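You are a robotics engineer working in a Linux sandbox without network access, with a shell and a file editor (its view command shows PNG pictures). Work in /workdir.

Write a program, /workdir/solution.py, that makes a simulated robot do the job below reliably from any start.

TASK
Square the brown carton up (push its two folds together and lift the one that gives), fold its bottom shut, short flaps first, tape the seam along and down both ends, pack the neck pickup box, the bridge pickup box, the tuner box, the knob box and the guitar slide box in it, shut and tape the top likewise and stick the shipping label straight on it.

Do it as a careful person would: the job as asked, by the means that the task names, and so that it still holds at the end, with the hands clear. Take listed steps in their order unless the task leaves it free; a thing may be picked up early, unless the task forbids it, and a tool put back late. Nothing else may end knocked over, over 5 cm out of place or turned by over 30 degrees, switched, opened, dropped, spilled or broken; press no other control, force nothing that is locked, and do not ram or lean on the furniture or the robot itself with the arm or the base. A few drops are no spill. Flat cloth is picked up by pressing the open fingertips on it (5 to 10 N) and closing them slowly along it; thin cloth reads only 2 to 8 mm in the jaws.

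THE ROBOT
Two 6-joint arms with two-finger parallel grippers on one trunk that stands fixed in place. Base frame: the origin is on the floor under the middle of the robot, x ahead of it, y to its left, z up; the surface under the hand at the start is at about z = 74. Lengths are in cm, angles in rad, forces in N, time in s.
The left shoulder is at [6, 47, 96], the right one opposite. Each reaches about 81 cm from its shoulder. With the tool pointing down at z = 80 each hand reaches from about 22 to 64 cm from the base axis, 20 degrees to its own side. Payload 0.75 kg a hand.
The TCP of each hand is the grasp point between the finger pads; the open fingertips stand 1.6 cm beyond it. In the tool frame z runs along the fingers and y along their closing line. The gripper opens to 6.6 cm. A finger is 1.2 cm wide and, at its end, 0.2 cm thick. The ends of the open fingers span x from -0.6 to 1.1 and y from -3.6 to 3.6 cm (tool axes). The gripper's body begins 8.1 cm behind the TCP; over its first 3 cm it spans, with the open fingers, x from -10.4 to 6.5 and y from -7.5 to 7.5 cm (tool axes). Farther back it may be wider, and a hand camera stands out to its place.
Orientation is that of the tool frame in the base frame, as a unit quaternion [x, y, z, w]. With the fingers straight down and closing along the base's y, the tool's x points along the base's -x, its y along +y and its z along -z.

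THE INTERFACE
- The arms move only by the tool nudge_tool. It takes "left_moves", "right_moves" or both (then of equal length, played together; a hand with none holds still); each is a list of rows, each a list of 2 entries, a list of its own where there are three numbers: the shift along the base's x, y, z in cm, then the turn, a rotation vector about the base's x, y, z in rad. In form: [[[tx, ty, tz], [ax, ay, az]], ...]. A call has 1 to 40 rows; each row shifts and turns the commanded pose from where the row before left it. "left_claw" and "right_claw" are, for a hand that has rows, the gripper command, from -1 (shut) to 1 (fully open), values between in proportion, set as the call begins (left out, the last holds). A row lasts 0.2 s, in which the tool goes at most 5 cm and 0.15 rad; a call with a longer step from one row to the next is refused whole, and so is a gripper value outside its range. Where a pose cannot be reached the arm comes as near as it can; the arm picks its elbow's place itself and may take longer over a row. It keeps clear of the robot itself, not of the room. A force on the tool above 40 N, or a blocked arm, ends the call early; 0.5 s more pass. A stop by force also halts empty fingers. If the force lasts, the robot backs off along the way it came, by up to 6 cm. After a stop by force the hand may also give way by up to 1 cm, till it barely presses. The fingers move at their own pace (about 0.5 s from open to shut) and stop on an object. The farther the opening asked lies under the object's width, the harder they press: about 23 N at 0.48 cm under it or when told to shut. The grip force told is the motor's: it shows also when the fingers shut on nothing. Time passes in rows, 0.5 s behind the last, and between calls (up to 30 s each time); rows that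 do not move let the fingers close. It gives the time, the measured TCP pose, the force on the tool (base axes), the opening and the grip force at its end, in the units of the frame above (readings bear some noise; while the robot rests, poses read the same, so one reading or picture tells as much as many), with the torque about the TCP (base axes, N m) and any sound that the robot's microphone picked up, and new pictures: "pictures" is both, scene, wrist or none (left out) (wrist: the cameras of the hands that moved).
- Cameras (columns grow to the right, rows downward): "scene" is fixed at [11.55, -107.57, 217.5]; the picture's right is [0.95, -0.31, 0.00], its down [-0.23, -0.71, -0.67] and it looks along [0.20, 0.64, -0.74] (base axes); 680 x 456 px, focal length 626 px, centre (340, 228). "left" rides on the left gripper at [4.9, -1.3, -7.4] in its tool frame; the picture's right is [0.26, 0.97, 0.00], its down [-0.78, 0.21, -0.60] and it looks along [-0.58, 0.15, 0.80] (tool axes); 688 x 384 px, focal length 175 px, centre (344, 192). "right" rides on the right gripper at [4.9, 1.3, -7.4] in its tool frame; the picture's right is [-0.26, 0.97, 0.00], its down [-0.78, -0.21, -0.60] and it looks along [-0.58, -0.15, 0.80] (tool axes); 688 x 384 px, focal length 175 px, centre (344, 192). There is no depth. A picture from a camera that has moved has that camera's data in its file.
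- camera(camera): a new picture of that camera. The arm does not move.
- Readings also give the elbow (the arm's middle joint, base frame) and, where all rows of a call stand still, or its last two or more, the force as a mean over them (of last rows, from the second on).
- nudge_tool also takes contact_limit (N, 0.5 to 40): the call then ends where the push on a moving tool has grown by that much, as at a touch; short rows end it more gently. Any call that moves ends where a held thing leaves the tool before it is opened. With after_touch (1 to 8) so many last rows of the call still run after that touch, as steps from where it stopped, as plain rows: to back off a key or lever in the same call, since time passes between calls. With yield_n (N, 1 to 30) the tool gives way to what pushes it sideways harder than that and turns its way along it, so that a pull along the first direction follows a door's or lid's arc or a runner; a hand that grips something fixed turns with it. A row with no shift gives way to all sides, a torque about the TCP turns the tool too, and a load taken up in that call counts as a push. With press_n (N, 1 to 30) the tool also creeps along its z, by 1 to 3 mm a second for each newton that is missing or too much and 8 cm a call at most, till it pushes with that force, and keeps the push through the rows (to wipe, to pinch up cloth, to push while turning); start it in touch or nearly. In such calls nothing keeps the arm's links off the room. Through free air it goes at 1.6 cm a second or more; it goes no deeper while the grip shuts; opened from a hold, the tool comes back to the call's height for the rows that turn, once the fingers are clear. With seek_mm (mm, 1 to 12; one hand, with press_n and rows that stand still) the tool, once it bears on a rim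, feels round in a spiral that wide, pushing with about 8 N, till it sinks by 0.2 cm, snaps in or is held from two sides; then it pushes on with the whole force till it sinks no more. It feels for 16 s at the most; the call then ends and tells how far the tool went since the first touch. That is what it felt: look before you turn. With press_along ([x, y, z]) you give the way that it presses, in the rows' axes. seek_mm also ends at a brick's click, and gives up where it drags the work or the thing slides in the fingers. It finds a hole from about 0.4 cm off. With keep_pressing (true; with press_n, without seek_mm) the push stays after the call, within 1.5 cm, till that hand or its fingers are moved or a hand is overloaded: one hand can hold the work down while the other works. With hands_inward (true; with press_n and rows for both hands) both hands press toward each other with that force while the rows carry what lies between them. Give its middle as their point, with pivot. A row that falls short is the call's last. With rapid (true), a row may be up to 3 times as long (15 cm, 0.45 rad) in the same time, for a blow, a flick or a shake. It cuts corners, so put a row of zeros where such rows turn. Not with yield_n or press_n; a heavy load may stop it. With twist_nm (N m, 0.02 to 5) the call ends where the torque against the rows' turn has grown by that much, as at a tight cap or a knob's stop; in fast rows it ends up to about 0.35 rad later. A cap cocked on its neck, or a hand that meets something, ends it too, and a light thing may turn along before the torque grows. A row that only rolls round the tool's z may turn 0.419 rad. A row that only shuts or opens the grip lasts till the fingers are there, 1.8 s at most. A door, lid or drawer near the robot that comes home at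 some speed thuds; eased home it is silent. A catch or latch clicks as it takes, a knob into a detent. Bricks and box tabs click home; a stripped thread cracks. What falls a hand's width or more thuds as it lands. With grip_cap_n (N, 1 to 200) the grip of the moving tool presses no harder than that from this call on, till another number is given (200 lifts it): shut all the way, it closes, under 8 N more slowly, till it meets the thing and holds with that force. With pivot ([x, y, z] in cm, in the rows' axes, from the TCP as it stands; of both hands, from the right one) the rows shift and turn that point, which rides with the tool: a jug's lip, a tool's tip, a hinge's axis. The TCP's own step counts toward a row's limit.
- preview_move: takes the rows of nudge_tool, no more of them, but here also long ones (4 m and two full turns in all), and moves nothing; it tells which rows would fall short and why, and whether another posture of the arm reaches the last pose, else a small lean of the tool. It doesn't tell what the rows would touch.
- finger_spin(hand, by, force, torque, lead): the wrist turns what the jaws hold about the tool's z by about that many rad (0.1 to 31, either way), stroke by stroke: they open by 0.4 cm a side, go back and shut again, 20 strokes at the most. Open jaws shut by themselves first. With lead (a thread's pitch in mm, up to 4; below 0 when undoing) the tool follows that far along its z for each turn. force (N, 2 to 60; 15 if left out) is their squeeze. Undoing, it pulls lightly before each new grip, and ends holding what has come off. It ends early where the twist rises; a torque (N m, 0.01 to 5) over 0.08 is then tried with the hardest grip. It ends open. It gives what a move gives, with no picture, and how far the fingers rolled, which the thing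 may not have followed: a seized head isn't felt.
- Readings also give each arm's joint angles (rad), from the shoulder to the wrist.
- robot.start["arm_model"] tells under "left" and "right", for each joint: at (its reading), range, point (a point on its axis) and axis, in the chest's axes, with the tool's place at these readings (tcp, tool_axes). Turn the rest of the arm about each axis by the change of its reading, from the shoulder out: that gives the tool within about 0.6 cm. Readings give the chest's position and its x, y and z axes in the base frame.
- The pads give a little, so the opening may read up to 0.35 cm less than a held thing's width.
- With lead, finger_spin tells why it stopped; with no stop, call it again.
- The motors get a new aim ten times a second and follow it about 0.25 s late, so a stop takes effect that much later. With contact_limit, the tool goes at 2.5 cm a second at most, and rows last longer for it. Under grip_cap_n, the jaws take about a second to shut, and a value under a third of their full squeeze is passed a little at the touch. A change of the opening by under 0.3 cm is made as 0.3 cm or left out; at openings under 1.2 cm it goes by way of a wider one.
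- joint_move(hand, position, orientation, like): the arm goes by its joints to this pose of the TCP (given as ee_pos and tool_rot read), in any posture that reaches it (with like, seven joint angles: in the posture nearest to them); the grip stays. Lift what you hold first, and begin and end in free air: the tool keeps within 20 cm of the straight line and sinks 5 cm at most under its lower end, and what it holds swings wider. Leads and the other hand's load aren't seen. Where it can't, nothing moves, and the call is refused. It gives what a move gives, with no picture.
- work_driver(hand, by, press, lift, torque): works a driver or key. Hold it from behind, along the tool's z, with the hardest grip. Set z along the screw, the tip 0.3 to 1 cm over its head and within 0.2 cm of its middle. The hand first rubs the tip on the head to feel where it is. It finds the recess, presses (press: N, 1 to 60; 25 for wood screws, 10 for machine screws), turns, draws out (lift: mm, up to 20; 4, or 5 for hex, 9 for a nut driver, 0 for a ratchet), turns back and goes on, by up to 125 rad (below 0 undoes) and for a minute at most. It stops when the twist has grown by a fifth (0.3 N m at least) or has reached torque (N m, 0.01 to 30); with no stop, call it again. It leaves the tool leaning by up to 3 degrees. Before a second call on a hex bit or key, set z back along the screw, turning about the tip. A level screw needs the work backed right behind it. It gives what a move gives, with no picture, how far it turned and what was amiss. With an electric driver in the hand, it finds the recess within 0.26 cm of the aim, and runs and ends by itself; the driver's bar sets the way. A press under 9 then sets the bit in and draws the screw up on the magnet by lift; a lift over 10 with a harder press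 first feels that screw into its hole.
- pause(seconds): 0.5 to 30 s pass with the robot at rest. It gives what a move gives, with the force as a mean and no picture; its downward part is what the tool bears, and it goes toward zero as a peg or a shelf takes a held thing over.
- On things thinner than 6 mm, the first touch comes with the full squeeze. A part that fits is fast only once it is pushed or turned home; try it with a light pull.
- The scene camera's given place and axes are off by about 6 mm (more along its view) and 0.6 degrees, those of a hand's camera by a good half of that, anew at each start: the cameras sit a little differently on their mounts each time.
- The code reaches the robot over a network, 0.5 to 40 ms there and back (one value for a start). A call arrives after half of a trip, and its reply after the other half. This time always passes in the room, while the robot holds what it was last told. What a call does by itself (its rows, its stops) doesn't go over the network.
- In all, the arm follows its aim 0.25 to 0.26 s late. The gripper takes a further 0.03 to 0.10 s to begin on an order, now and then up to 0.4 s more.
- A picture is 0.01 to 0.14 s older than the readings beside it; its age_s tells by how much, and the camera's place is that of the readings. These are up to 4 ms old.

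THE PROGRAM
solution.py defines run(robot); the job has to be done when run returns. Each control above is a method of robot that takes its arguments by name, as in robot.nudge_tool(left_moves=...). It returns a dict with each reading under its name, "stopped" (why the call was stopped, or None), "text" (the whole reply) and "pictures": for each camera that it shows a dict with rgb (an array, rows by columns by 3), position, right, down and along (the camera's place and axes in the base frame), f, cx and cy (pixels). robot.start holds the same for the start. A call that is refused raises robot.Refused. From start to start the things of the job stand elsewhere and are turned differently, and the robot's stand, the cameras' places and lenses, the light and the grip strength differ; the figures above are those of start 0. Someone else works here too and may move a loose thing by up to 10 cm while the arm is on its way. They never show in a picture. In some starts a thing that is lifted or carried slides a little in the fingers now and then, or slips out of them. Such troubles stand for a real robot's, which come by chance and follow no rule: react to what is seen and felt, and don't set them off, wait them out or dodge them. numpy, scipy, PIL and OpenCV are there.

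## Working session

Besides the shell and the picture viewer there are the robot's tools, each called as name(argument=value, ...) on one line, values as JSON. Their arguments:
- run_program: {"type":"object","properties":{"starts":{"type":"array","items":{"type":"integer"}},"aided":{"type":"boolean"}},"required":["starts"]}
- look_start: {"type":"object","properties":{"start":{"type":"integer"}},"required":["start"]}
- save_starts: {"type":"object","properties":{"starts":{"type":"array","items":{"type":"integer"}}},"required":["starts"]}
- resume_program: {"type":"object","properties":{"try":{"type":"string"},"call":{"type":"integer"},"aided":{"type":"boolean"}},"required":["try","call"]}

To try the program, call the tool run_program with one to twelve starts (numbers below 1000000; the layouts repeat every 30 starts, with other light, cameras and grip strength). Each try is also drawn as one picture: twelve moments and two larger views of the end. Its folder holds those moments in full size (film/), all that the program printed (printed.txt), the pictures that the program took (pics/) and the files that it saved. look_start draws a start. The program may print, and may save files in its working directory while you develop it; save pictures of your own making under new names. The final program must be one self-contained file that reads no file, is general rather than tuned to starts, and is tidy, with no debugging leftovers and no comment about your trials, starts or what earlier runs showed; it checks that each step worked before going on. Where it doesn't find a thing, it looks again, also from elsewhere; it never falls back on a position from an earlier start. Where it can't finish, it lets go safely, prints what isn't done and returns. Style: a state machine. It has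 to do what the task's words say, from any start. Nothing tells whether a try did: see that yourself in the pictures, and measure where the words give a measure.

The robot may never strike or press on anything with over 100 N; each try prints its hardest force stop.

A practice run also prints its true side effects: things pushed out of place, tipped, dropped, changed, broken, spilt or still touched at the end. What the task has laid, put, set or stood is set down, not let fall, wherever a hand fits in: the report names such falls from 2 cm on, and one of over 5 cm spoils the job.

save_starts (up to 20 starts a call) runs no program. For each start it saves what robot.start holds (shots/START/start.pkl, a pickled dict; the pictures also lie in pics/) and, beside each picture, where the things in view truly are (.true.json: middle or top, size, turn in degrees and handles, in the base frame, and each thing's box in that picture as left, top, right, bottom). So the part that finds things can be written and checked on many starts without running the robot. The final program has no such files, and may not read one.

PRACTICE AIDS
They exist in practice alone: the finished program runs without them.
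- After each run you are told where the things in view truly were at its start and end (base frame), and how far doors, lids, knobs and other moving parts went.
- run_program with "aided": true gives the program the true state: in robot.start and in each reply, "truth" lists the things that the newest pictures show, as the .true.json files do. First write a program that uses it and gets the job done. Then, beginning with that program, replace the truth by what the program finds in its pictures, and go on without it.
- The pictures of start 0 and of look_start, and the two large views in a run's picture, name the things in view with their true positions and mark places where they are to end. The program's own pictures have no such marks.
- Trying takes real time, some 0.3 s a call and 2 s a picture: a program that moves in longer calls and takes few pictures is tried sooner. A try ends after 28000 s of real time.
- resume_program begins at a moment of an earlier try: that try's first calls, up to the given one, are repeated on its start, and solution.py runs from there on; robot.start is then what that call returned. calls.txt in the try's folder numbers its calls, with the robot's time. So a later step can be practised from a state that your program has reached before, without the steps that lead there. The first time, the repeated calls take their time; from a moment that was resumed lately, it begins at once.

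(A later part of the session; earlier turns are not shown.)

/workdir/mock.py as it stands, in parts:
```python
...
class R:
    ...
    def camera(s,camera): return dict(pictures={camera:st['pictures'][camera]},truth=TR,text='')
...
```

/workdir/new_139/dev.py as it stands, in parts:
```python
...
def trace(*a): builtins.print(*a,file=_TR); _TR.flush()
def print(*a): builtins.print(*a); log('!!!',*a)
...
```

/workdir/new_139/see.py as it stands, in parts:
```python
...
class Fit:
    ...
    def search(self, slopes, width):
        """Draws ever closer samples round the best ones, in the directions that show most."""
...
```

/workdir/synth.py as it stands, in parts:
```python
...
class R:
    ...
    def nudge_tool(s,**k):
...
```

View /workdir/v.png

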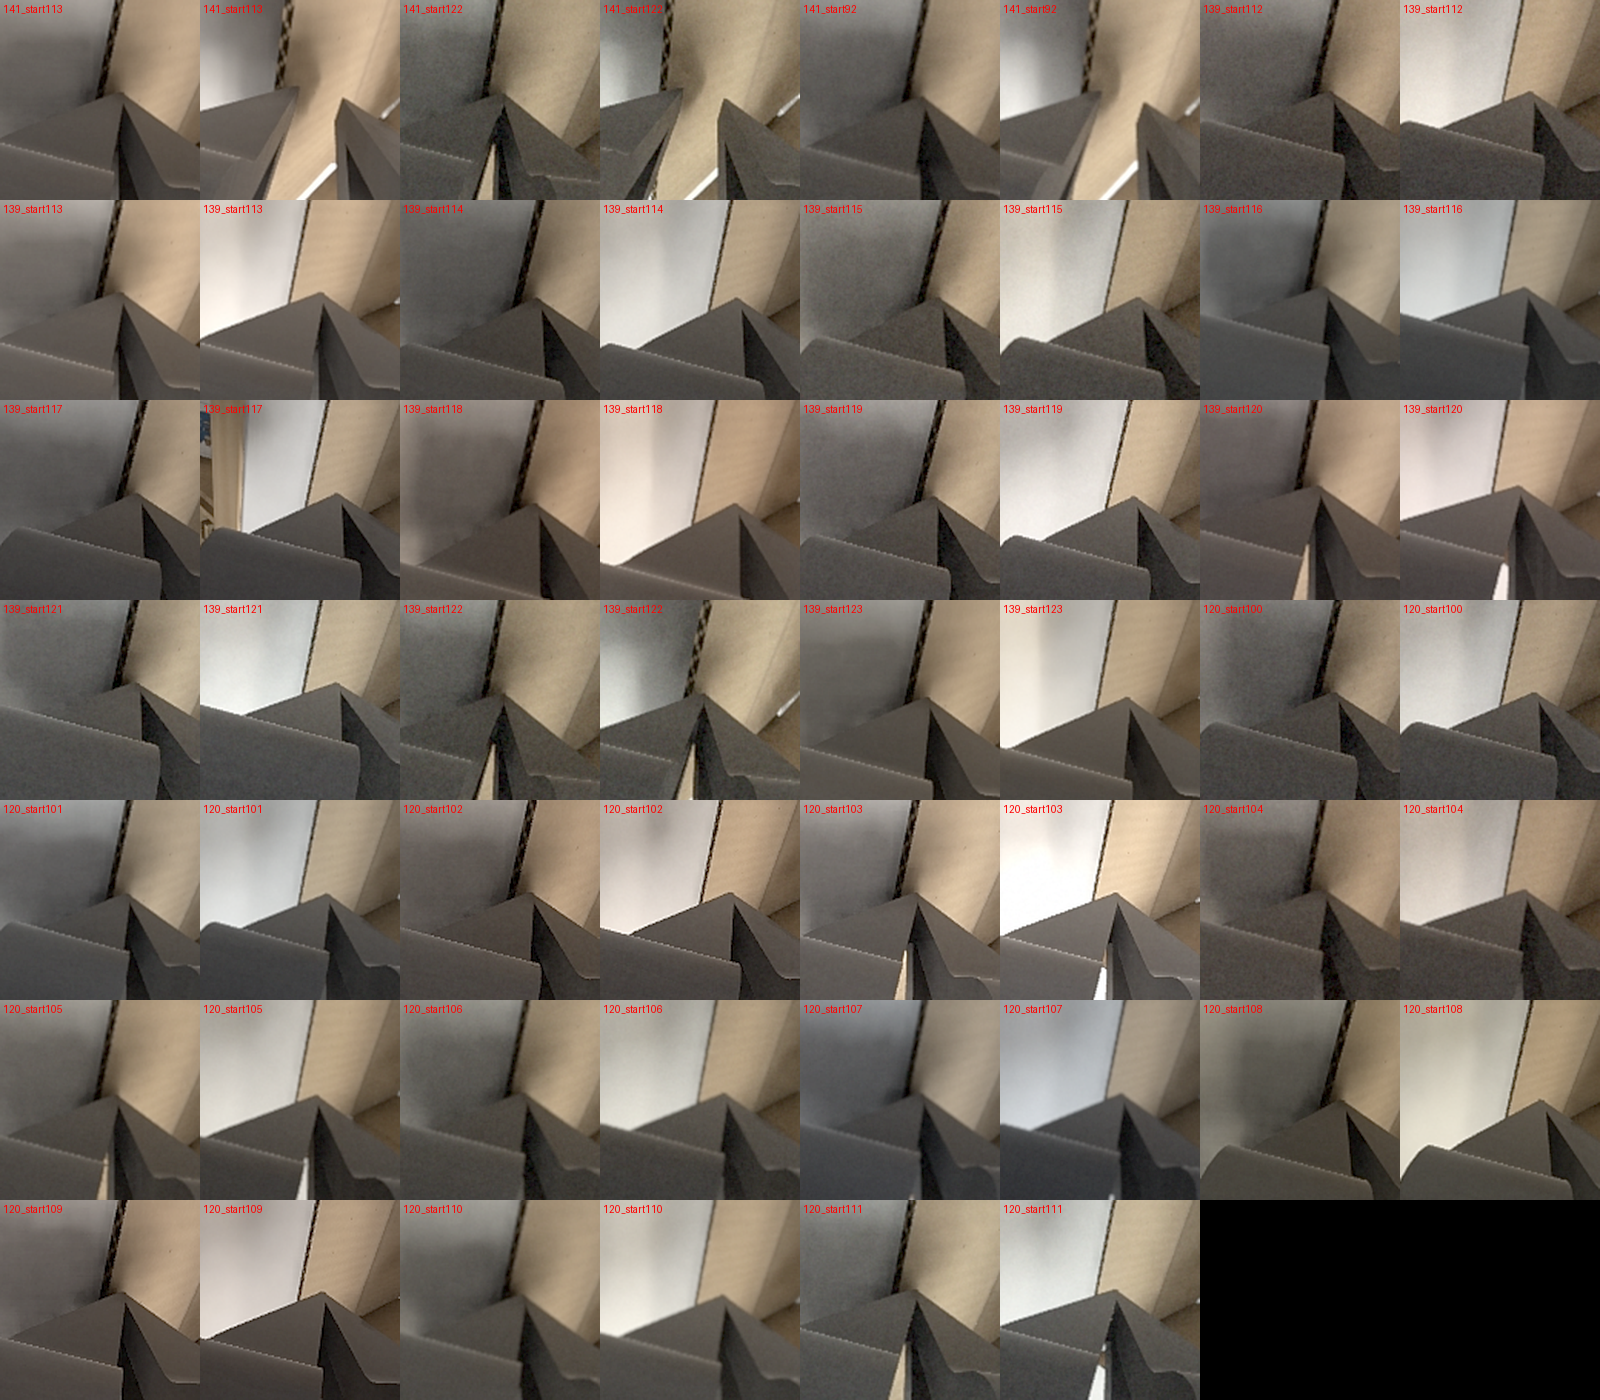

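```bash
cd /workdir && cp new_139/square.py new/square.py && cat > t.py <<'E'
import glob,re,numpy as np
R=[]
for f in glob.glob('runs/*/trace.txt'):
    run=int(f.split('/')[1].split('_')[0])
    if run<100: continue
    L=[l for l in open(f) if re.match(r'\d+ \d+ ',l) and ('pin_flat' in l or 'lift_fold' in l)]
    P=lambda l:(np.array(re.search(r' l\[([^\]]*)\]>\[([^\]]*)\] F\[([^\]]*)\]',l).group(1).split(),float),np.array(re.search(r' l\[([^\]]*)\]>\[([^\]]*)\] F\[([^\]]*)\]',l).group(3).split(),float))
    C=lambda l:np.array(re.search(r'\[([^\]]*)\] y',l).group(1).split(),float)
    try:
        i=[k for k,l in enumerate(L) if ' P12 ' in l][-1]; j=[k for k,l in enumerate(L[:i]) if ' P5  l[' in l or ' P5 l[' in l][-1]
        w=[l for l in L[i+1:] if ' l[' in l]
        fl=P(L[j])[0][2]; a,b,c=P(L[i-2]),P(L[i-1]),P(L[i])
        R.append((c[0][0]-C(L[i])[0]+13.05,f.split('/')[1],'floor %.1f'%fl,'z ins %.1f  pin %.1f'%(a[0][2]-fl,c[0][2]-fl),a[1],c[1],'lift %.1f'%(P(w[0])[0][2]-c[0][2]),'slide %.1f'%(C(L[-3])[0]-C(L[i])[0])))
    except Exception as e: pass
R.sort(key=lambda r:r[0])
for r in R: print('%.1f'%r[0],*r[1:])
E
python3 t.py
```

```text
-0.0 110_start6 floor 74.0 z ins 0.4  pin 0.3 [-6. 11.  5.] [-12.  15.  15.] lift -0.3 slide 1.2
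0.1 111_start36 floor 74.0 z ins 0.3  pin 0.2 [-9. 14.  8.] [-10.  16.  14.] lift -0.2 slide 0.6
0.2 111_start35 floor 74.2 z ins 0.3  pin 0.3 [-11.  15.   8.] [-10.  13.  14.] lift -0.3 slide 0.9
0.2 117_start73 floor 73.5 z ins 0.5  pin 0.4 [-9. 12.  6.] [-12.  13.  13.] lift 0.0 slide 1.0
0.2 117_start50 floor 73.9 z ins 0.3  pin 0.2 [-8. 12.  6.] [-12.  16.  14.] lift 0.1 slide 0.6
0.2 112_start75 floor 73.7 z ins 0.3  pin 0.2 [-7. 12.  6.] [-11.  13.  14.] lift -0.1 slide 0.9
0.3 114_start37 floor 73.9 z ins 0.4  pin 0.3 [-7. 11.  6.] [-12.  16.  16.] lift 0.1 slide 1.1
0.3 109_start3 floor 74.0 z ins 0.4  pin 0.3 [-9. 15.  9.] [-11.  17.  15.] lift -0.2 slide 1.1
0.3 141_start92 floor 73.9 z ins 0.4  pin 0.2 [-7. 13.  5.] [-12.  20.  15.] lift 0.7 slide 0.7
0.3 112_start37 floor 73.7 z ins 0.9  pin 0.3 [-5.  9.  5.] [-10.  12.  14.] lift -0.2 slide 0.9
0.3 117_start68 floor 74.2 z ins 0.3  pin 0.2 [-8. 14.  8.] [-11.  13.  13.] lift 0.5 slide 0.7
0.4 111_start32 floor 74.2 z ins 0.3  pin 0.3 [-12.  17.   9.] [-12.  16.  14.] lift -0.3 slide 1.2
0.4 113_start40 floor 73.9 z ins 0.4  pin 0.3 [-10.  15.   8.] [-11.  13.  13.] lift -0.2 slide 1.2
0.4 114_start67 floor 73.7 z ins 0.5  pin 0.3 [-9. 12.  4.] [-14.  16.  16.] lift 0.1 slide 1.6
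0.4 113_start50 floor 73.9 z ins 0.3  pin 0.2 [-9. 12.  6.] [-11.  14.  13.] lift -0.2 slide 0.7
0.4 109_start7 floor 73.9 z ins 0.9  pin 0.2 [-6. 10.  5.] [-9. 12. 13.] lift -0.1 slide 0.9
0.4 114_start62 floor 73.9 z ins 0.3  pin 0.3 [-8. 12.  6.] [-11.  17.  15.] lift 0.2 slide 0.8
0.4 110_start29 floor 74.2 z ins 0.4  pin 0.3 [-8. 12.  5.] [-12.  15.  16.] lift -0.3 slide 1.1
0.4 117_start76 floor 74.0 z ins 0.3  pin 0.2 [-9. 14.  6.] [-10.  12.  14.] lift -0.1 slide 0.6
0.4 114_start65 floor 73.9 z ins 0.5  pin 0.3 [-10.  12.   4.] [-12.  13.  13.] lift 0.1 slide 1.3
0.4 111_start31 floor 73.8 z ins 0.8  pin 0.3 [-6. 10.  4.] [-12.  15.  15.] lift -0.1 slide 0.7
0.4 114_start50 floor 73.9 z ins 0.4  pin 0.2 [-9. 12.  4.] [-12.  17.  14.] lift 0.2 slide 0.8
0.4 110_start13 floor 73.9 z ins 0.4  pin 0.3 [-5.  7.  4.] [-12.  15.  15.] lift -0.3 slide 0.7
0.5 110_start10 floor 74.2 z ins 0.3  pin 0.2 [-7. 12.  7.] [-9. 10. 13.] lift -0.2 slide 0.4
0.6 112_start43 floor 73.7 z ins 0.4  pin 0.3 [-5. 10.  5.] [-11.  16.  13.] lift -0.3 slide 0.8
0.6 112_start61 floor 74.1 z ins 0.8  pin 0.3 [-6. 10.  5.] [-12.  15.  15.] lift -0.2 slide 1.2
0.6 112_start62 floor 73.9 z ins 0.4  pin 0.3 [-7. 14.  5.] [-10.  12.  12.] lift -0.2 slide 0.7
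0.6 113_start62 floor 73.8 z ins 0.5  pin 0.3 [-8. 12.  4.] [-12.  17.  15.] lift 0.1 slide 0.9
0.6 117_start71 floor 73.9 z ins 0.4  pin 0.3 [-11.  14.   7.] [-11.  16.  15.] lift 0.2 slide 1.5
0.6 117_start77 floor 73.9 z ins 0.4  pin 0.3 [-10.  14.   8.] [-12.  17.  15.] lift 0.2 slide 1.2
0.6 111_start46 floor 74.2 z ins 1.0  pin 0.3 [-9. 14.  9.] [-11.  15.  18.] lift -0.3 slide 0.7
0.6 112_start59 floor 74.2 z ins 0.4  pin 0.2 [-8. 12.  5.] [-13.  14.  15.] lift -0.2 slide 1.1
0.6 111_start41 floor 73.8 z ins 0.5  pin 0.3 [-7. 11.  5.] [-11.  16.  14.] lift -0.3 slide 0.9
0.6 110_start8 floor 73.7 z ins 0.4  pin 0.4 [-8. 13.  5.] [-11.  16.  13.] lift -0.3 slide 1.1
0.6 111_start38 floor 73.8 z ins 0.4  pin 0.3 [-6. 11.  5.] [-10.  15.  13.] lift -0.3 slide 0.7
0.6 112_start47 floor 74.0 z ins 0.5  pin 0.3 [-6.  8.  4.] [-12.  17.  15.] lift -0.2 slide 1.5
0.7 111_start39 floor 73.8 z ins 0.4  pin 0.3 [-8. 14.  6.] [-10.  13.  13.] lift -0.2 slide 0.9
0.7 113_start33 floor 73.8 z ins 0.6  pin 0.3 [-6. 10.  5.] [-11.  16.  14.] lift -0.3 slide 1.1
0.7 121_start107 floor 74.2 z ins 0.4  pin 0.2 [-7. 14.  5.] [-13.  15.  16.] lift 0.2 slide 1.4
0.7 114_start63 floor 73.5 z ins 0.3  pin 0.3 [-8. 14.  6.] [-10.  16.  15.] lift 0.3 slide 0.8
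0.7 117_start60 floor 74.0 z ins 0.3  pin 0.2 [-8. 13.  5.] [-12.  15.  14.] lift 0.2 slide 0.8
0.7 114_start60 floor 73.9 z ins 0.3  pin 0.3 [-10.  15.   7.] [-12.  16.  14.] lift 0.0 slide 0.8
0.7 111_start34 floor 73.8 z ins 0.4  pin 0.4 [-6. 14.  5.] [-11.  16.  13.] lift -0.2 slide 0.9
0.7 113_start54 floor 74.3 z ins 0.3  pin 0.2 [-9. 12.  4.] [-13.  17.  15.] lift -0.2 slide 1.3
0.7 117_start78 floor 73.7 z ins 0.4  pin 0.3 [-7. 10.  5.] [-12.  17.  15.] lift 0.2 slide 1.4
0.7 114_start64 floor 73.6 z ins 0.3  pin 0.3 [-11.  17.   8.] [-11.  13.  14.] lift 0.3 slide 1.1
0.7 113_start52 floor 73.8 z ins 0.3  pin 0.2 [-8. 14.  8.] [-10.  12.  13.] lift -0.2 slide 1.0
0.8 110_start9 floor 73.9 z ins 0.4  pin 0.3 [-8. 12.  7.] [-13.  17.  15.] lift -0.3 slide 1.4
0.8 110_start4 floor 73.9 z ins 0.3  pin 0.2 [-5. 11.  6.] [-11.  18.  15.] lift -0.1 slide 0.5
0.8 113_start51 floor 73.6 z ins 0.4  pin 0.3 [-7.  8.  6.] [-13.  17.  17.] lift -0.3 slide 0.9
0.8 121_start110 floor 73.8 z ins 0.4  pin 0.3 [-7. 12.  6.] [-11.  14.  13.] lift 0.2 slide 0.7
0.8 121_start106 floor 74.3 z ins 0.4  pin 0.3 [-10.  12.   6.] [-11.  12.  15.] lift 0.1 slide 1.3
0.8 114_start52 floor 73.8 z ins 0.5  pin 0.3 [-6. 10.  5.] [-10.  11.  12.] lift 0.2 slide 1.0
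0.8 117_start52 floor 73.8 z ins 0.4  pin 0.3 [-7. 12.  5.] [-12.  14.  14.] lift 0.3 slide 1.3
0.8 117_start72 floor 74.0 z ins 0.4  pin 0.3 [-8. 13.  4.] [-13.  18.  15.] lift 0.1 slide 0.5
0.8 110_start1 floor 74.0 z ins 0.3  pin 0.3 [-5. 11.  5.] [-10.  16.  14.] lift -0.2 slide 0.7
0.8 114_start75 floor 74.0 z ins 0.3  pin 0.2 [-7. 13.  7.] [-12.  16.  15.] lift 0.1 slide 0.8
0.9 117_start70 floor 74.0 z ins 0.5  pin 0.3 [-9. 12.  6.] [-12.  14.  14.] lift 0.3 slide 1.6
0.9 109_start0 floor 73.8 z ins 0.7  pin 0.3 [-6. 11.  3.] [-10.  12.  13.] lift -0.3 slide 0.8
0.9 141_start122 floor 74.4 z ins 0.3  pin 0.3 [-9. 14.  6.] [-10.  14.  14.] lift 0.6 slide 0.5
0.9 111_start49 floor 73.8 z ins 0.4  pin 0.3 [-8. 11.  5.] [-11.  15.  14.] lift -0.3 slide 1.2
0.9 110_start2 floor 73.9 z ins 0.4  pin 0.3 [-6. 11.  5.] [-8. 11. 13.] lift -0.2 slide 0.7
0.9 110_start16 floor 74.0 z ins 0.3  pin 0.3 [-9. 15.  8.] [-10.  13.  15.] lift -0.2 slide 1.1
0.9 111_start45 floor 73.9 z ins 0.5  pin 0.3 [-5. 10.  5.] [-10.  14.  13.] lift -0.3 slide 0.8
0.9 113_start58 floor 73.8 z ins 0.8  pin 0.3 [-8. 11.  5.] [-12.  13.  15.] lift -0.2 slide 1.1
0.9 110_start19 floor 73.7 z ins 0.4  pin 0.2 [-6. 10.  4.] [-11.  16.  14.] lift -0.1 slide 1.2
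0.9 112_start33 floor 74.0 z ins 0.7  pin 0.3 [-4.  9.  5.] [-10.  14.  14.] lift -0.2 slide 1.2
1.0 112_start57 floor 73.8 z ins 0.7  pin 0.3 [-6.  9.  6.] [-11.  13.  14.] lift -0.2 slide 1.2
1.0 114_start48 floor 73.8 z ins 0.3  pin 0.4 [-9. 14.  7.] [-11.  16.  14.] lift 0.0 slide 1.2
1.0 113_start56 floor 73.8 z ins 0.3  pin 0.3 [-9. 15.  8.] [-11.  16.  14.] lift -0.1 slide 1.2
1.1 112_start48 floor 73.9 z ins 0.5  pin 0.3 [-5.  9.  4.] [-9.  8. 12.] lift -0.3 slide 1.2
1.1 109_start12 floor 73.7 z ins 0.5  pin 0.2 [-4. 10.  4.] [-10.  12.  14.] lift -0.2 slide 0.9
1.1 117_start69 floor 73.9 z ins 0.7  pin 0.3 [-7. 11.  3.] [-11.  14.  14.] lift 0.2 slide 1.2
1.1 113_start55 floor 73.8 z ins 0.3  pin 0.2 [-9. 14.  7.] [-13.  19.  15.] lift -0.2 slide 1.3
1.1 113_start48 floor 73.8 z ins 0.6  pin 0.3 [-7. 11.  5.] [-12.  17.  15.] lift -0.3 slide 1.5
1.2 112_start74 floor 73.9 z ins 0.5  pin 0.3 [-5. 10.  5.] [-11.  15.  14.] lift -0.2 slide 1.2
1.3 111_start44 floor 74.1 z ins 0.6  pin 0.3 [-7. 11.  4.] [-12.  16.  15.] lift -0.3 slide 1.1
1.4 113_start53 floor 73.8 z ins 0.4  pin 0.3 [-7.  9.  5.] [-10.  14.  13.] lift -0.2 slide 0.8
1.4 141_start113 floor 73.9 z ins 0.4  pin 0.2 [-5.  8.  3.] [-12.  15.  15.] lift 0.7 slide 0.4
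```

```bash
cd /workdir && cat > probe.py <<'E'
import numpy as np
def run(robot):
    def show(tag,o):
        T={t['name']:t for t in robot.camera(camera='scene')['truth']}
        print(tag,np.round(o['left_ee_pos'],1).tolist(),np.round(o['left_wrist_force']).tolist(),[(n[13:],np.round(t['centre'],1).tolist()) for n,t in T.items() if 'back wall' in n])
    R=lambda x,z,n:[[[x/n,0,z/n],[0,0,0]]]*n
    show('start',robot.start)
    if V==0: show('out',robot.nudge_tool(left_moves=R(-.5,1.9,3)+R(-5.5,0,11)))
    else:
        show('up',robot.nudge_tool(left_moves=R(-1,3.5,7)))
        show('out',robot.nudge_tool(left_moves=R(-5.5,0,11)))
    show('high',robot.nudge_tool(left_moves=R(0,5,2)))
E
(echo V=0; cat probe.py) > solution.py
```

```text
(no output)
```

resume_program(try="141_start122", call=73, aided=true)

```text
start 122: the program ran to its end; ended at 129 s after 5 calls; force stops 0; side effects: ship carton front bottom is still touched; picture: runs/142_start122/film.png
truly, at the start (base frame, cm): brown carton middle [44.4, 13.1, 74.2], turned -84.0 degrees; neck pickup box middle [37.2, 33.0, 75.8], turned -85.0 degrees; brown carton inside top [39.9, 12.6, 82.3], turned -84.0 degrees; bridge pickup box middle [49.2, 33.8, 75.8], turned -99.0 degrees; tuner box middle [45.9, 44.4, 75.7], turned 156.0 degrees; knob box middle [54.4, 52.9, 75.3], turned 88.0 degrees; guitar slide box middle [44.0, -39.6, 75.5], turned -19.0 degrees; shipping label middle [59.9, 37.9, 81.5], turned -86.0 degrees; brown carton back bottom flap middle [37.0, -3.8, 75.1], turned to 0.0 degrees (shut 90.0, open 0.0); brown carton front bottom flap middle [35.3, 12.1, 74.2], turned to 0.0 degrees (shut 90.0, open 0.0); brown carton left bottom flap middle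 [35.4, 15.2, 74.8], turned to 0.0 degrees (shut 90.0, open 0.0); brown carton back wall middle [46.0, -2.8, 75.1], turned to 178.0 degrees (shut 90.0, open 0.0); brown carton left wall middle [44.1, 16.1, 74.8], turned to 2.0 degrees (shut 90.0, open 0.0); brown carton back top flap middle [55.1, -1.9, 75.1], turned to 0.0 degrees (shut 90.0, open 0.0); brown carton front top flap middle [53.5, 14.0, 74.2], turned to 0.0 degrees (shut 90.0, open 0.0); label feeder middle [62.5, 38.1, 77.7], turned -86.0 degrees
truly, at the end (base frame, cm): brown carton middle [45.9, 3.4, 76.1], turned -87.0 degrees; neck pickup box middle [37.2, 33.0, 75.8], turned -85.0 degrees; brown carton inside top [42.8, 3.2, 84.9], turned -87.0 degrees; bridge pickup box middle [49.2, 33.8, 75.8], turned -99.0 degrees; tuner box middle [45.9, 44.4, 75.7], turned 156.0 degrees; knob box middle [54.4, 52.9, 75.3], turned 88.0 degrees; guitar slide box middle [44.0, -39.6, 75.5], turned -19.0 degrees; shipping label middle [59.9, 37.9, 81.5], turned -86.0 degrees; brown carton front bottom flap middle [36.9, 2.9, 77.7], turned to 1.0 degrees (shut 90.0, open 0.0); brown carton right wall middle [47.8, -9.0, 84.1], turned to 81.3 degrees (shut 90.0, open 0.0); brown carton right bottom flap middle [39.2, -9.3, 85.5], turned to 0.1 degrees (shut 90.0, open 0.0); brown carton right top flap middle [56.4, -8.5, 82.7], turned to -0.0 degrees (shut 90.0, open 0.0); brown carton back wall middle [48.6, 1.1, 92.1], turned to 98.7 degrees (shut 90.0, open 0.0); brown carton back bottom flap middle [39.6, 0.7, 93.6], turned to 0.0 degrees (shut 90.0, open 0.0); brown carton left bottom flap middle [38.1, 13.0, 85.6], turned to 0.4 degrees (shut 90.0, open 0.0); brown carton back top flap middle [57.6,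 1.5, 90.6], turned to 0.0 degrees (shut 90.0, open 0.0)
truly, parts that move: brown carton back bottom flap turns from 90 (shut) to 0 (open) degrees: 0 at the start, 0 to 0 on the way, 0 at the end; brown carton front bottom flap turns from 90 (shut) to 0 (open) degrees: 0 at the start, -0.1 to 1 on the way, 1 at the end; brown carton left bottom flap turns from 90 (shut) to 0 (open) degrees: 0 at the start, 0 to 0.5 on the way, 0.4 at the end; brown carton back wall turns from 90 (shut) to 0 (open) degrees: 178 at the start, 45 to 178 on the way, 98.7 at the end; brown carton left wall turns from 90 (shut) to 0 (open) degrees: 2 at the start, 2 to 135 on the way, 90.9 at the end; brown carton back top flap turns from 90 (shut) to 0 (open) degrees: 0 at the start, 0 to 0 on the way, 0 at the end; brown carton front top flap turns from 90 (shut) to 0 (open) degrees: 0 at the start, 0 to 0.1 on the way, 0.1 at the end; brown carton left top flap turns from 90 (shut) to 0 (open) degrees: 0 at the start, 0 to 0 on the way, 0 at the end
start [37.1, -3.0, 75.6] [-4.0, 5.0, 14.0] [('back wall', [51.7, 2.7, 90.5])]
out [33.0, -1.6, 75.6] [6.0, -10.0, 1.0] [('back wall', [47.6, 1.7, 90.4])]
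high [31.7, -2.1, 79.7] [3.0, -12.0, -6.0] [('back wall', [48.6, 1.1, 92.1])]
```

```bash
cd /workdir && (echo V=1; cat probe.py) > solution.py
```

```text
(no output)
```

resume_program(try="141_start122", call=73, aided=true)

```text
start 122: the program ran to its end; ended at 130 s after 7 calls; force stops 0; side effects: ship carton front bottom is still touched; picture: runs/143_start122/film.png
truly, at the start (base frame, cm): brown carton middle [44.4, 13.1, 74.2], turned -84.0 degrees; neck pickup box middle [37.2, 33.0, 75.8], turned -85.0 degrees; brown carton inside top [39.9, 12.6, 82.3], turned -84.0 degrees; bridge pickup box middle [49.2, 33.8, 75.8], turned -99.0 degrees; tuner box middle [45.9, 44.4, 75.7], turned 156.0 degrees; knob box middle [54.4, 52.9, 75.3], turned 88.0 degrees; guitar slide box middle [44.0, -39.6, 75.5], turned -19.0 degrees; shipping label middle [59.9, 37.9, 81.5], turned -86.0 degrees; brown carton back bottom flap middle [37.0, -3.8, 75.1], turned to 0.0 degrees (shut 90.0, open 0.0); brown carton front bottom flap middle [35.3, 12.1, 74.2], turned to 0.0 degrees (shut 90.0, open 0.0); brown carton left bottom flap middle [35.4, 15.2, 74.8], turned to 0.0 degrees (shut 90.0, open 0.0); brown carton back wall middle [46.0, -2.8, 75.1], turned to 178.0 degrees (shut 90.0, open 0.0); brown carton left wall middle [44.1, 16.1, 74.8], turned to 2.0 degrees (shut 90.0, open 0.0); brown carton back top flap middle [55.1, -1.9, 75.1], turned to 0.0 degrees (shut 90.0, open 0.0); brown carton front top flap middle [53.5, 14.0, 74.2], turned to 0.0 degrees (shut 90.0, open 0.0); label feeder middle [62.5, 38.1, 77.7], turned -86.0 degrees
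truly, at the end (base frame, cm): brown carton middle [44.9, 3.5, 76.8], turned -87.0 degrees; neck pickup box middle [37.2, 33.0, 75.8], turned -85.0 degrees; bridge pickup box middle [49.2, 33.8, 75.8], turned -99.0 degrees; tuner box middle [45.9, 44.4, 75.7], turned 156.0 degrees; knob box middle [54.4, 52.9, 75.3], turned 88.0 degrees; guitar slide box middle [44.0, -39.6, 75.5], turned -19.0 degrees; shipping label middle [59.9, 37.9, 81.5], turned -86.0 degrees; brown carton front bottom flap middle [36.0, 3.0, 78.9], turned to 1.2 degrees (shut 90.0, open 0.0); brown carton right wall middle [47.3, -7.9, 84.8], turned to 87.0 degrees (shut 90.0, open 0.0); brown carton right top flap middle [55.8, -7.5, 82.9], turned to -0.0 degrees (shut 90.0, open 0.0); brown carton right bottom flap middle [38.8, -8.4, 86.7], turned to 0.1 degrees (shut 90.0, open 0.0); brown carton back bottom flap middle [39.6, 2.4, 94.8], turned to 0.0 degrees (shut 90.0, open 0.0); brown carton left bottom flap middle [37.6, 13.9, 86.7], turned to 0.4 degrees (shut 90.0, open 0.0); brown carton back wall middle [48.5, 2.9, 92.8], turned to 93.0 degrees (shut 90.0, open 0.0); brown carton back top flap middle [57.4, 3.4, 90.8], turned to 0.0 degrees (shut 90.0, open 0.0); brown carton left wall middle [46.1, 14.4, 84.8], turned to 87.0 degrees (shut 90.0, open 0.0)
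truly, parts that move: brown carton back bottom flap turns from 90 (shut) to 0 (open) degrees: 0 at the start, 0 to 0 on the way, 0 at the end; brown carton front bottom flap turns from 90 (shut) to 0 (open) degrees: 0 at the start, -0.1 to 1.2 on the way, 1.2 at the end; brown carton left bottom flap turns from 90 (shut) to 0 (open) degrees: 0 at the start, 0 to 0.4 on the way, 0.4 at the end; brown carton back wall turns from 90 (shut) to 0 (open) degrees: 178 at the start, 89.1 to 178 on the way, 93 at the end; brown carton left wall turns from 90 (shut) to 0 (open) degrees: 2 at the start, 2 to 87 on the way, 87 at the end; brown carton back top flap turns from 90 (shut) to 0 (open) degrees: 0 at the start, 0 to 0 on the way, 0 at the end; brown carton front top flap turns from 90 (shut) to 0 (open) degrees: 0 at the start, 0 to 1.6 on the way, 1.6 at the end; brown carton right wall turns from 90 (shut) to 0 (open) degrees: 90.9 at the start, 87 to 90.9 on the way, 87 at the end
start [37.1, -3.0, 75.6] [-4.0, 5.0, 14.0] [('back wall', [51.7, 2.7, 90.5])]
up [36.2, -1.9, 76.1] [4.0, -10.0, -8.0] [('back wall', [51.0, 2.9, 90.6])]
out [30.9, -1.9, 76.3] [3.0, -11.0, -8.0] [('back wall', [45.9, 2.9, 90.7])]
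high [30.9, -2.0, 81.2] [3.0, -9.0, -7.0] [('back wall', [48.5, 2.9, 92.8])]
```

```bash
cd /workdir && cat > solution.py <<'E'
import numpy as np
def run(robot):
    def show(tag,o):
        T={t['name']:t for t in robot.camera(camera='scene')['truth']}
        print(tag,np.round(o['left_ee_pos'],1).tolist(),np.round(o['left_wrist_force']).tolist(),[(n[13:],np.round(t['centre'],1).tolist()) for n,t in T.items() if 'back wall' in n or 'front bottom' in n])
    R=lambda x,z,n:[[[x/n,0,z/n],[0,0,0]]]*n
    show('start',robot.start)
    if robot.start['right_ee_pos'][1]>-10 and robot.start['right_ee_pos'][2]<80: robot.nudge_tool(right_moves=R(0,5,2))
    show('out',robot.nudge_tool(left_moves=R(-1,3,6)+R(-5.5,0,11)))
    show('high',robot.nudge_tool(left_moves=R(0,5,2)))
E
```

```text
(no output)
```

resume_program(try="141_start122", call=55, aided=true)

```text
start 122: the program ran to its end; ended at 92 s after 6 calls; force stops 0; side effects: none; picture: runs/144_start122/film.png
truly, at the start (base frame, cm): brown carton middle [44.4, 13.1, 74.2], turned -84.0 degrees; neck pickup box middle [37.2, 33.0, 75.8], turned -85.0 degrees; brown carton inside top [39.9, 12.6, 82.3], turned -84.0 degrees; bridge pickup box middle [49.2, 33.8, 75.8], turned -99.0 degrees; tuner box middle [45.9, 44.4, 75.7], turned 156.0 degrees; knob box middle [54.4, 52.9, 75.3], turned 88.0 degrees; guitar slide box middle [44.0, -39.6, 75.5], turned -19.0 degrees; shipping label middle [59.9, 37.9, 81.5], turned -86.0 degrees; brown carton back bottom flap middle [37.0, -3.8, 75.1], turned to 0.0 degrees (shut 90.0, open 0.0); brown carton front bottom flap middle [35.3, 12.1, 74.2], turned to 0.0 degrees (shut 90.0, open 0.0); brown carton left bottom flap middle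 [35.4, 15.2, 74.8], turned to 0.0 degrees (shut 90.0, open 0.0); brown carton back wall middle [46.0, -2.8, 75.1], turned to 178.0 degrees (shut 90.0, open 0.0); brown carton left wall middle [44.1, 16.1, 74.8], turned to 2.0 degrees (shut 90.0, open 0.0); brown carton back top flap middle [55.1, -1.9, 75.1], turned to 0.0 degrees (shut 90.0, open 0.0); brown carton front top flap middle [53.5, 14.0, 74.2], turned to 0.0 degrees (shut 90.0, open 0.0); label feeder middle [62.5, 38.1, 77.7], turned -86.0 degrees
truly, at the end (base frame, cm): brown carton middle [51.3, 1.9, 74.2], turned -90.0 degrees; neck pickup box middle [37.2, 33.0, 75.8], turned -85.0 degrees; brown carton inside top [46.8, 2.0, 82.4], turned -90.0 degrees; bridge pickup box middle [49.2, 33.8, 75.8], turned -99.0 degrees; tuner box middle [45.9, 44.4, 75.7], turned 156.0 degrees; knob box middle [54.4, 52.9, 75.3], turned 88.0 degrees; guitar slide box middle [44.0, -39.6, 75.5], turned -19.0 degrees; shipping label middle [59.9, 37.9, 81.5], turned -86.0 degrees; brown carton front bottom flap middle [42.1, 2.0, 74.2], turned to -0.1 degrees (shut 90.0, open 0.0); brown carton left wall middle [51.3, 5.0, 74.8], turned to 2.0 degrees (shut 90.0, open 0.0); brown carton left bottom flap middle [42.5, 5.0, 74.9], turned to -0.3 degrees (shut 90.0, open 0.0); brown carton front top flap middle [60.4, 1.9, 74.2], turned to 0.1 degrees (shut 90.0, open 0.0); brown carton back wall middle [51.1, -14.0, 75.1], turned to 178.0 degrees (shut 90.0, open 0.0); brown carton left top flap middle [60.0, 4.9, 74.8], turned to 0.0 degrees (shut 90.0, open 0.0); brown carton back top flap middle [60.3, -14.1, 75.1], turned to 0.0 degrees (shut 90.0, open 0.0); brown carton back bottom flap middle [42.0, -14.0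, 75.1], turned to 0.0 degrees (shut 90.0, open 0.0)
truly, parts that move: brown carton back bottom flap turns from 90 (shut) to 0 (open) degrees: 0 at the start, 0 to 0 on the way, 0 at the end; brown carton front bottom flap turns from 90 (shut) to 0 (open) degrees: 0 at the start, -0.1 to 0.3 on the way, -0.1 at the end; brown carton left bottom flap turns from 90 (shut) to 0 (open) degrees: 0 at the start, -0.3 to 0.4 on the way, -0.3 at the end; brown carton back wall turns from 90 (shut) to 0 (open) degrees: 178 at the start, 178 to 178 on the way, 178 at the end; brown carton left wall turns from 90 (shut) to 0 (open) degrees: 2 at the start, 2 to 2 on the way, 2 at the end; brown carton back top flap turns from 90 (shut) to 0 (open) degrees: 0 at the start, 0 to 0 on the way, 0 at the end; brown carton front top flap turns from 90 (shut) to 0 (open) degrees: 0 at the start, 0 to 0.1 on the way, 0.1 at the end; brown carton left top flap turns from 90 (shut) to 0 (open) degrees: 0 at the start, 0 to 0 on the way, 0 at the end
start [36.2, -2.7, 75.6] [-9.0, 12.0, 13.0] [('front bottom flap', [42.0, 1.9, 74.2]), ('back wall', [51.1, -14.0, 75.1])]
out [30.7, -2.0, 76.5] [3.0, -12.0, -8.0] [('front bottom flap', [42.1, 2.0, 74.2]), ('back wall', [51.1, -14.0, 75.1])]
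high [30.8, -2.2, 81.4] [2.0, -8.0, -7.0] [('front bottom flap', [42.1, 2.0, 74.2]), ('back wall', [51.1, -14.0, 75.1])]
```

```bash
cd /workdir && cat > solution.py <<'E'
import numpy as np
def run(robot):
    def show(tag,o):
        T={t['name']:t for t in robot.camera(camera='scene')['truth']}
        print(tag,np.round(o['left_ee_pos'],2).tolist(),np.round(o['left_wrist_force']).tolist(),[(n[13:],np.round(t['centre'],1).tolist()) for n,t in T.items() if 'front bottom' in n])
        return T['brown carton front bottom flap']['centre'][2] if 'brown carton front bottom flap' in T else 0
    R=lambda x,z,n:[[[x/n,0,z/n],[0,0,0]]]*n
    show('start',robot.start)
    for F in (12,14,16,18,20,23,26):
        show('press %d'%F,robot.nudge_tool(left_moves=R(0,0,22),press_n=F,press_along=[0,0,-1]))
        z0=robot.camera(camera='scene')['left_ee_pos'][2] if False else None
        o=robot.nudge_tool(left_moves=R(0,3,6)); z=o['left_ee_pos'][2]; up=0
        while o['left_ee_pos'][2]<76.8 and up<5: o=robot.nudge_tool(left_moves=R(0,.6,2)); up+=.6
        if show('  up',o)>74.5: break
E
```

```text
(no output)
```

resume_program(try="141_start122", call=55, aided=true)

```text
start 122: the program ran to its end; ended at 95 s after 7 calls; force stops 0; side effects: ship carton left bottom is still touched; picture: runs/145_start122/film.png
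truly, at the start (base frame, cm): brown carton middle [44.4, 13.1, 74.2], turned -84.0 degrees; neck pickup box middle [37.2, 33.0, 75.8], turned -85.0 degrees; brown carton inside top [39.9, 12.6, 82.3], turned -84.0 degrees; bridge pickup box middle [49.2, 33.8, 75.8], turned -99.0 degrees; tuner box middle [45.9, 44.4, 75.7], turned 156.0 degrees; knob box middle [54.4, 52.9, 75.3], turned 88.0 degrees; guitar slide box middle [44.0, -39.6, 75.5], turned -19.0 degrees; shipping label middle [59.9, 37.9, 81.5], turned -86.0 degrees; brown carton back bottom flap middle [37.0, -3.8, 75.1], turned to 0.0 degrees (shut 90.0, open 0.0); brown carton front bottom flap middle [35.3, 12.1, 74.2], turned to 0.0 degrees (shut 90.0, open 0.0); brown carton left bottom flap middle [35.4, 15.2, 74.8], turned to 0.0 degrees (shut 90.0, open 0.0); brown carton back wall middle [46.0, -2.8, 75.1], turned to 178.0 degrees (shut 90.0, open 0.0); brown carton left wall middle [44.1, 16.1, 74.8], turned to 2.0 degrees (shut 90.0, open 0.0); brown carton back top flap middle [55.1, -1.9, 75.1], turned to 0.0 degrees (shut 90.0, open 0.0); brown carton front top flap middle [53.5, 14.0, 74.2], turned to 0.0 degrees (shut 90.0, open 0.0); label feeder middle [62.5, 38.1, 77.7], turned -86.0 degrees
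truly, at the end (base frame, cm): neck pickup box middle [37.2, 33.0, 75.8], turned -85.0 degrees; brown carton inside top [47.6, 1.8, 83.2], turned -92.0 degrees; bridge pickup box middle [49.2, 33.8, 75.8], turned -99.0 degrees; tuner box middle [45.9, 44.4, 75.7], turned 156.0 degrees; knob box middle [54.4, 52.9, 75.3], turned 88.0 degrees; guitar slide box middle [44.0, -39.6, 75.5], turned -19.0 degrees; shipping label middle [59.9, 37.9, 81.5], turned -86.0 degrees; brown carton front bottom flap middle [42.7, 2.3, 75.2], turned to -0.0 degrees (shut 90.0, open 0.0); brown carton left bottom flap middle [43.2, 5.3, 76.0], turned to -0.9 degrees (shut 90.0, open 0.0); brown carton left wall middle [52.0, 4.9, 75.7], turned to 2.0 degrees (shut 90.0, open 0.0); brown carton front top flap middle [61.0, 1.6, 74.7], turned to 0.1 degrees (shut 90.0, open 0.0); brown carton back wall middle [51.3, -14.0, 75.3], turned to 178.0 degrees (shut 90.0, open 0.0); brown carton left top flap middle [60.7, 4.6, 75.4], turned to 0.0 degrees (shut 90.0, open 0.0); brown carton back top flap middle [60.4, -14.4, 75.0], turned to 0.0 degrees (shut 90.0, open 0.0); brown carton back bottom flap middle [42.2, -13.7, 75.6], turned to 0.0 degrees (shut 90.0, open 0.0); brown carton right bottom flap middle [42.4, -16.7, 74.8], turned to 0.1 degrees (shut 90.0, open 0.0)
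truly, parts that move: brown carton back bottom flap turns from 90 (shut) to 0 (open) degrees: 0 at the start, 0 to 0 on the way, 0 at the end; brown carton front bottom flap turns from 90 (shut) to 0 (open) degrees: 0 at the start, -0.1 to 0 on the way, -0 at the end; brown carton left bottom flap turns from 90 (shut) to 0 (open) degrees: 0 at the start, -0.9 to 0.4 on the way, -0.9 at the end; brown carton back wall turns from 90 (shut) to 0 (open) degrees: 178 at the start, 178 to 178 on the way, 178 at the end; brown carton left wall turns from 90 (shut) to 0 (open) degrees: 2 at the start, 2 to 2 on the way, 2 at the end; brown carton back top flap turns from 90 (shut) to 0 (open) degrees: 0 at the start, 0 to 0 on the way, 0 at the end; brown carton front top flap turns from 90 (shut) to 0 (open) degrees: 0 at the start, 0 to 0.1 on the way, 0.1 at the end; brown carton left top flap turns from 90 (shut) to 0 (open) degrees: 0 at the start, 0 to 0 on the way, 0 at the end
start [36.17, -2.72, 75.64] [-9.0, 12.0, 13.0] [('front bottom flap', [42.0, 1.9, 74.2])]
press 12 [36.32, -2.87, 75.64] [-9.0, 13.0, 16.0] [('front bottom flap', [42.1, 1.8, 74.2])]
  up [36.82, -2.11, 77.13] [3.0, -10.0, -8.0] [('front bottom flap', [42.7, 2.3, 75.2])]
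```

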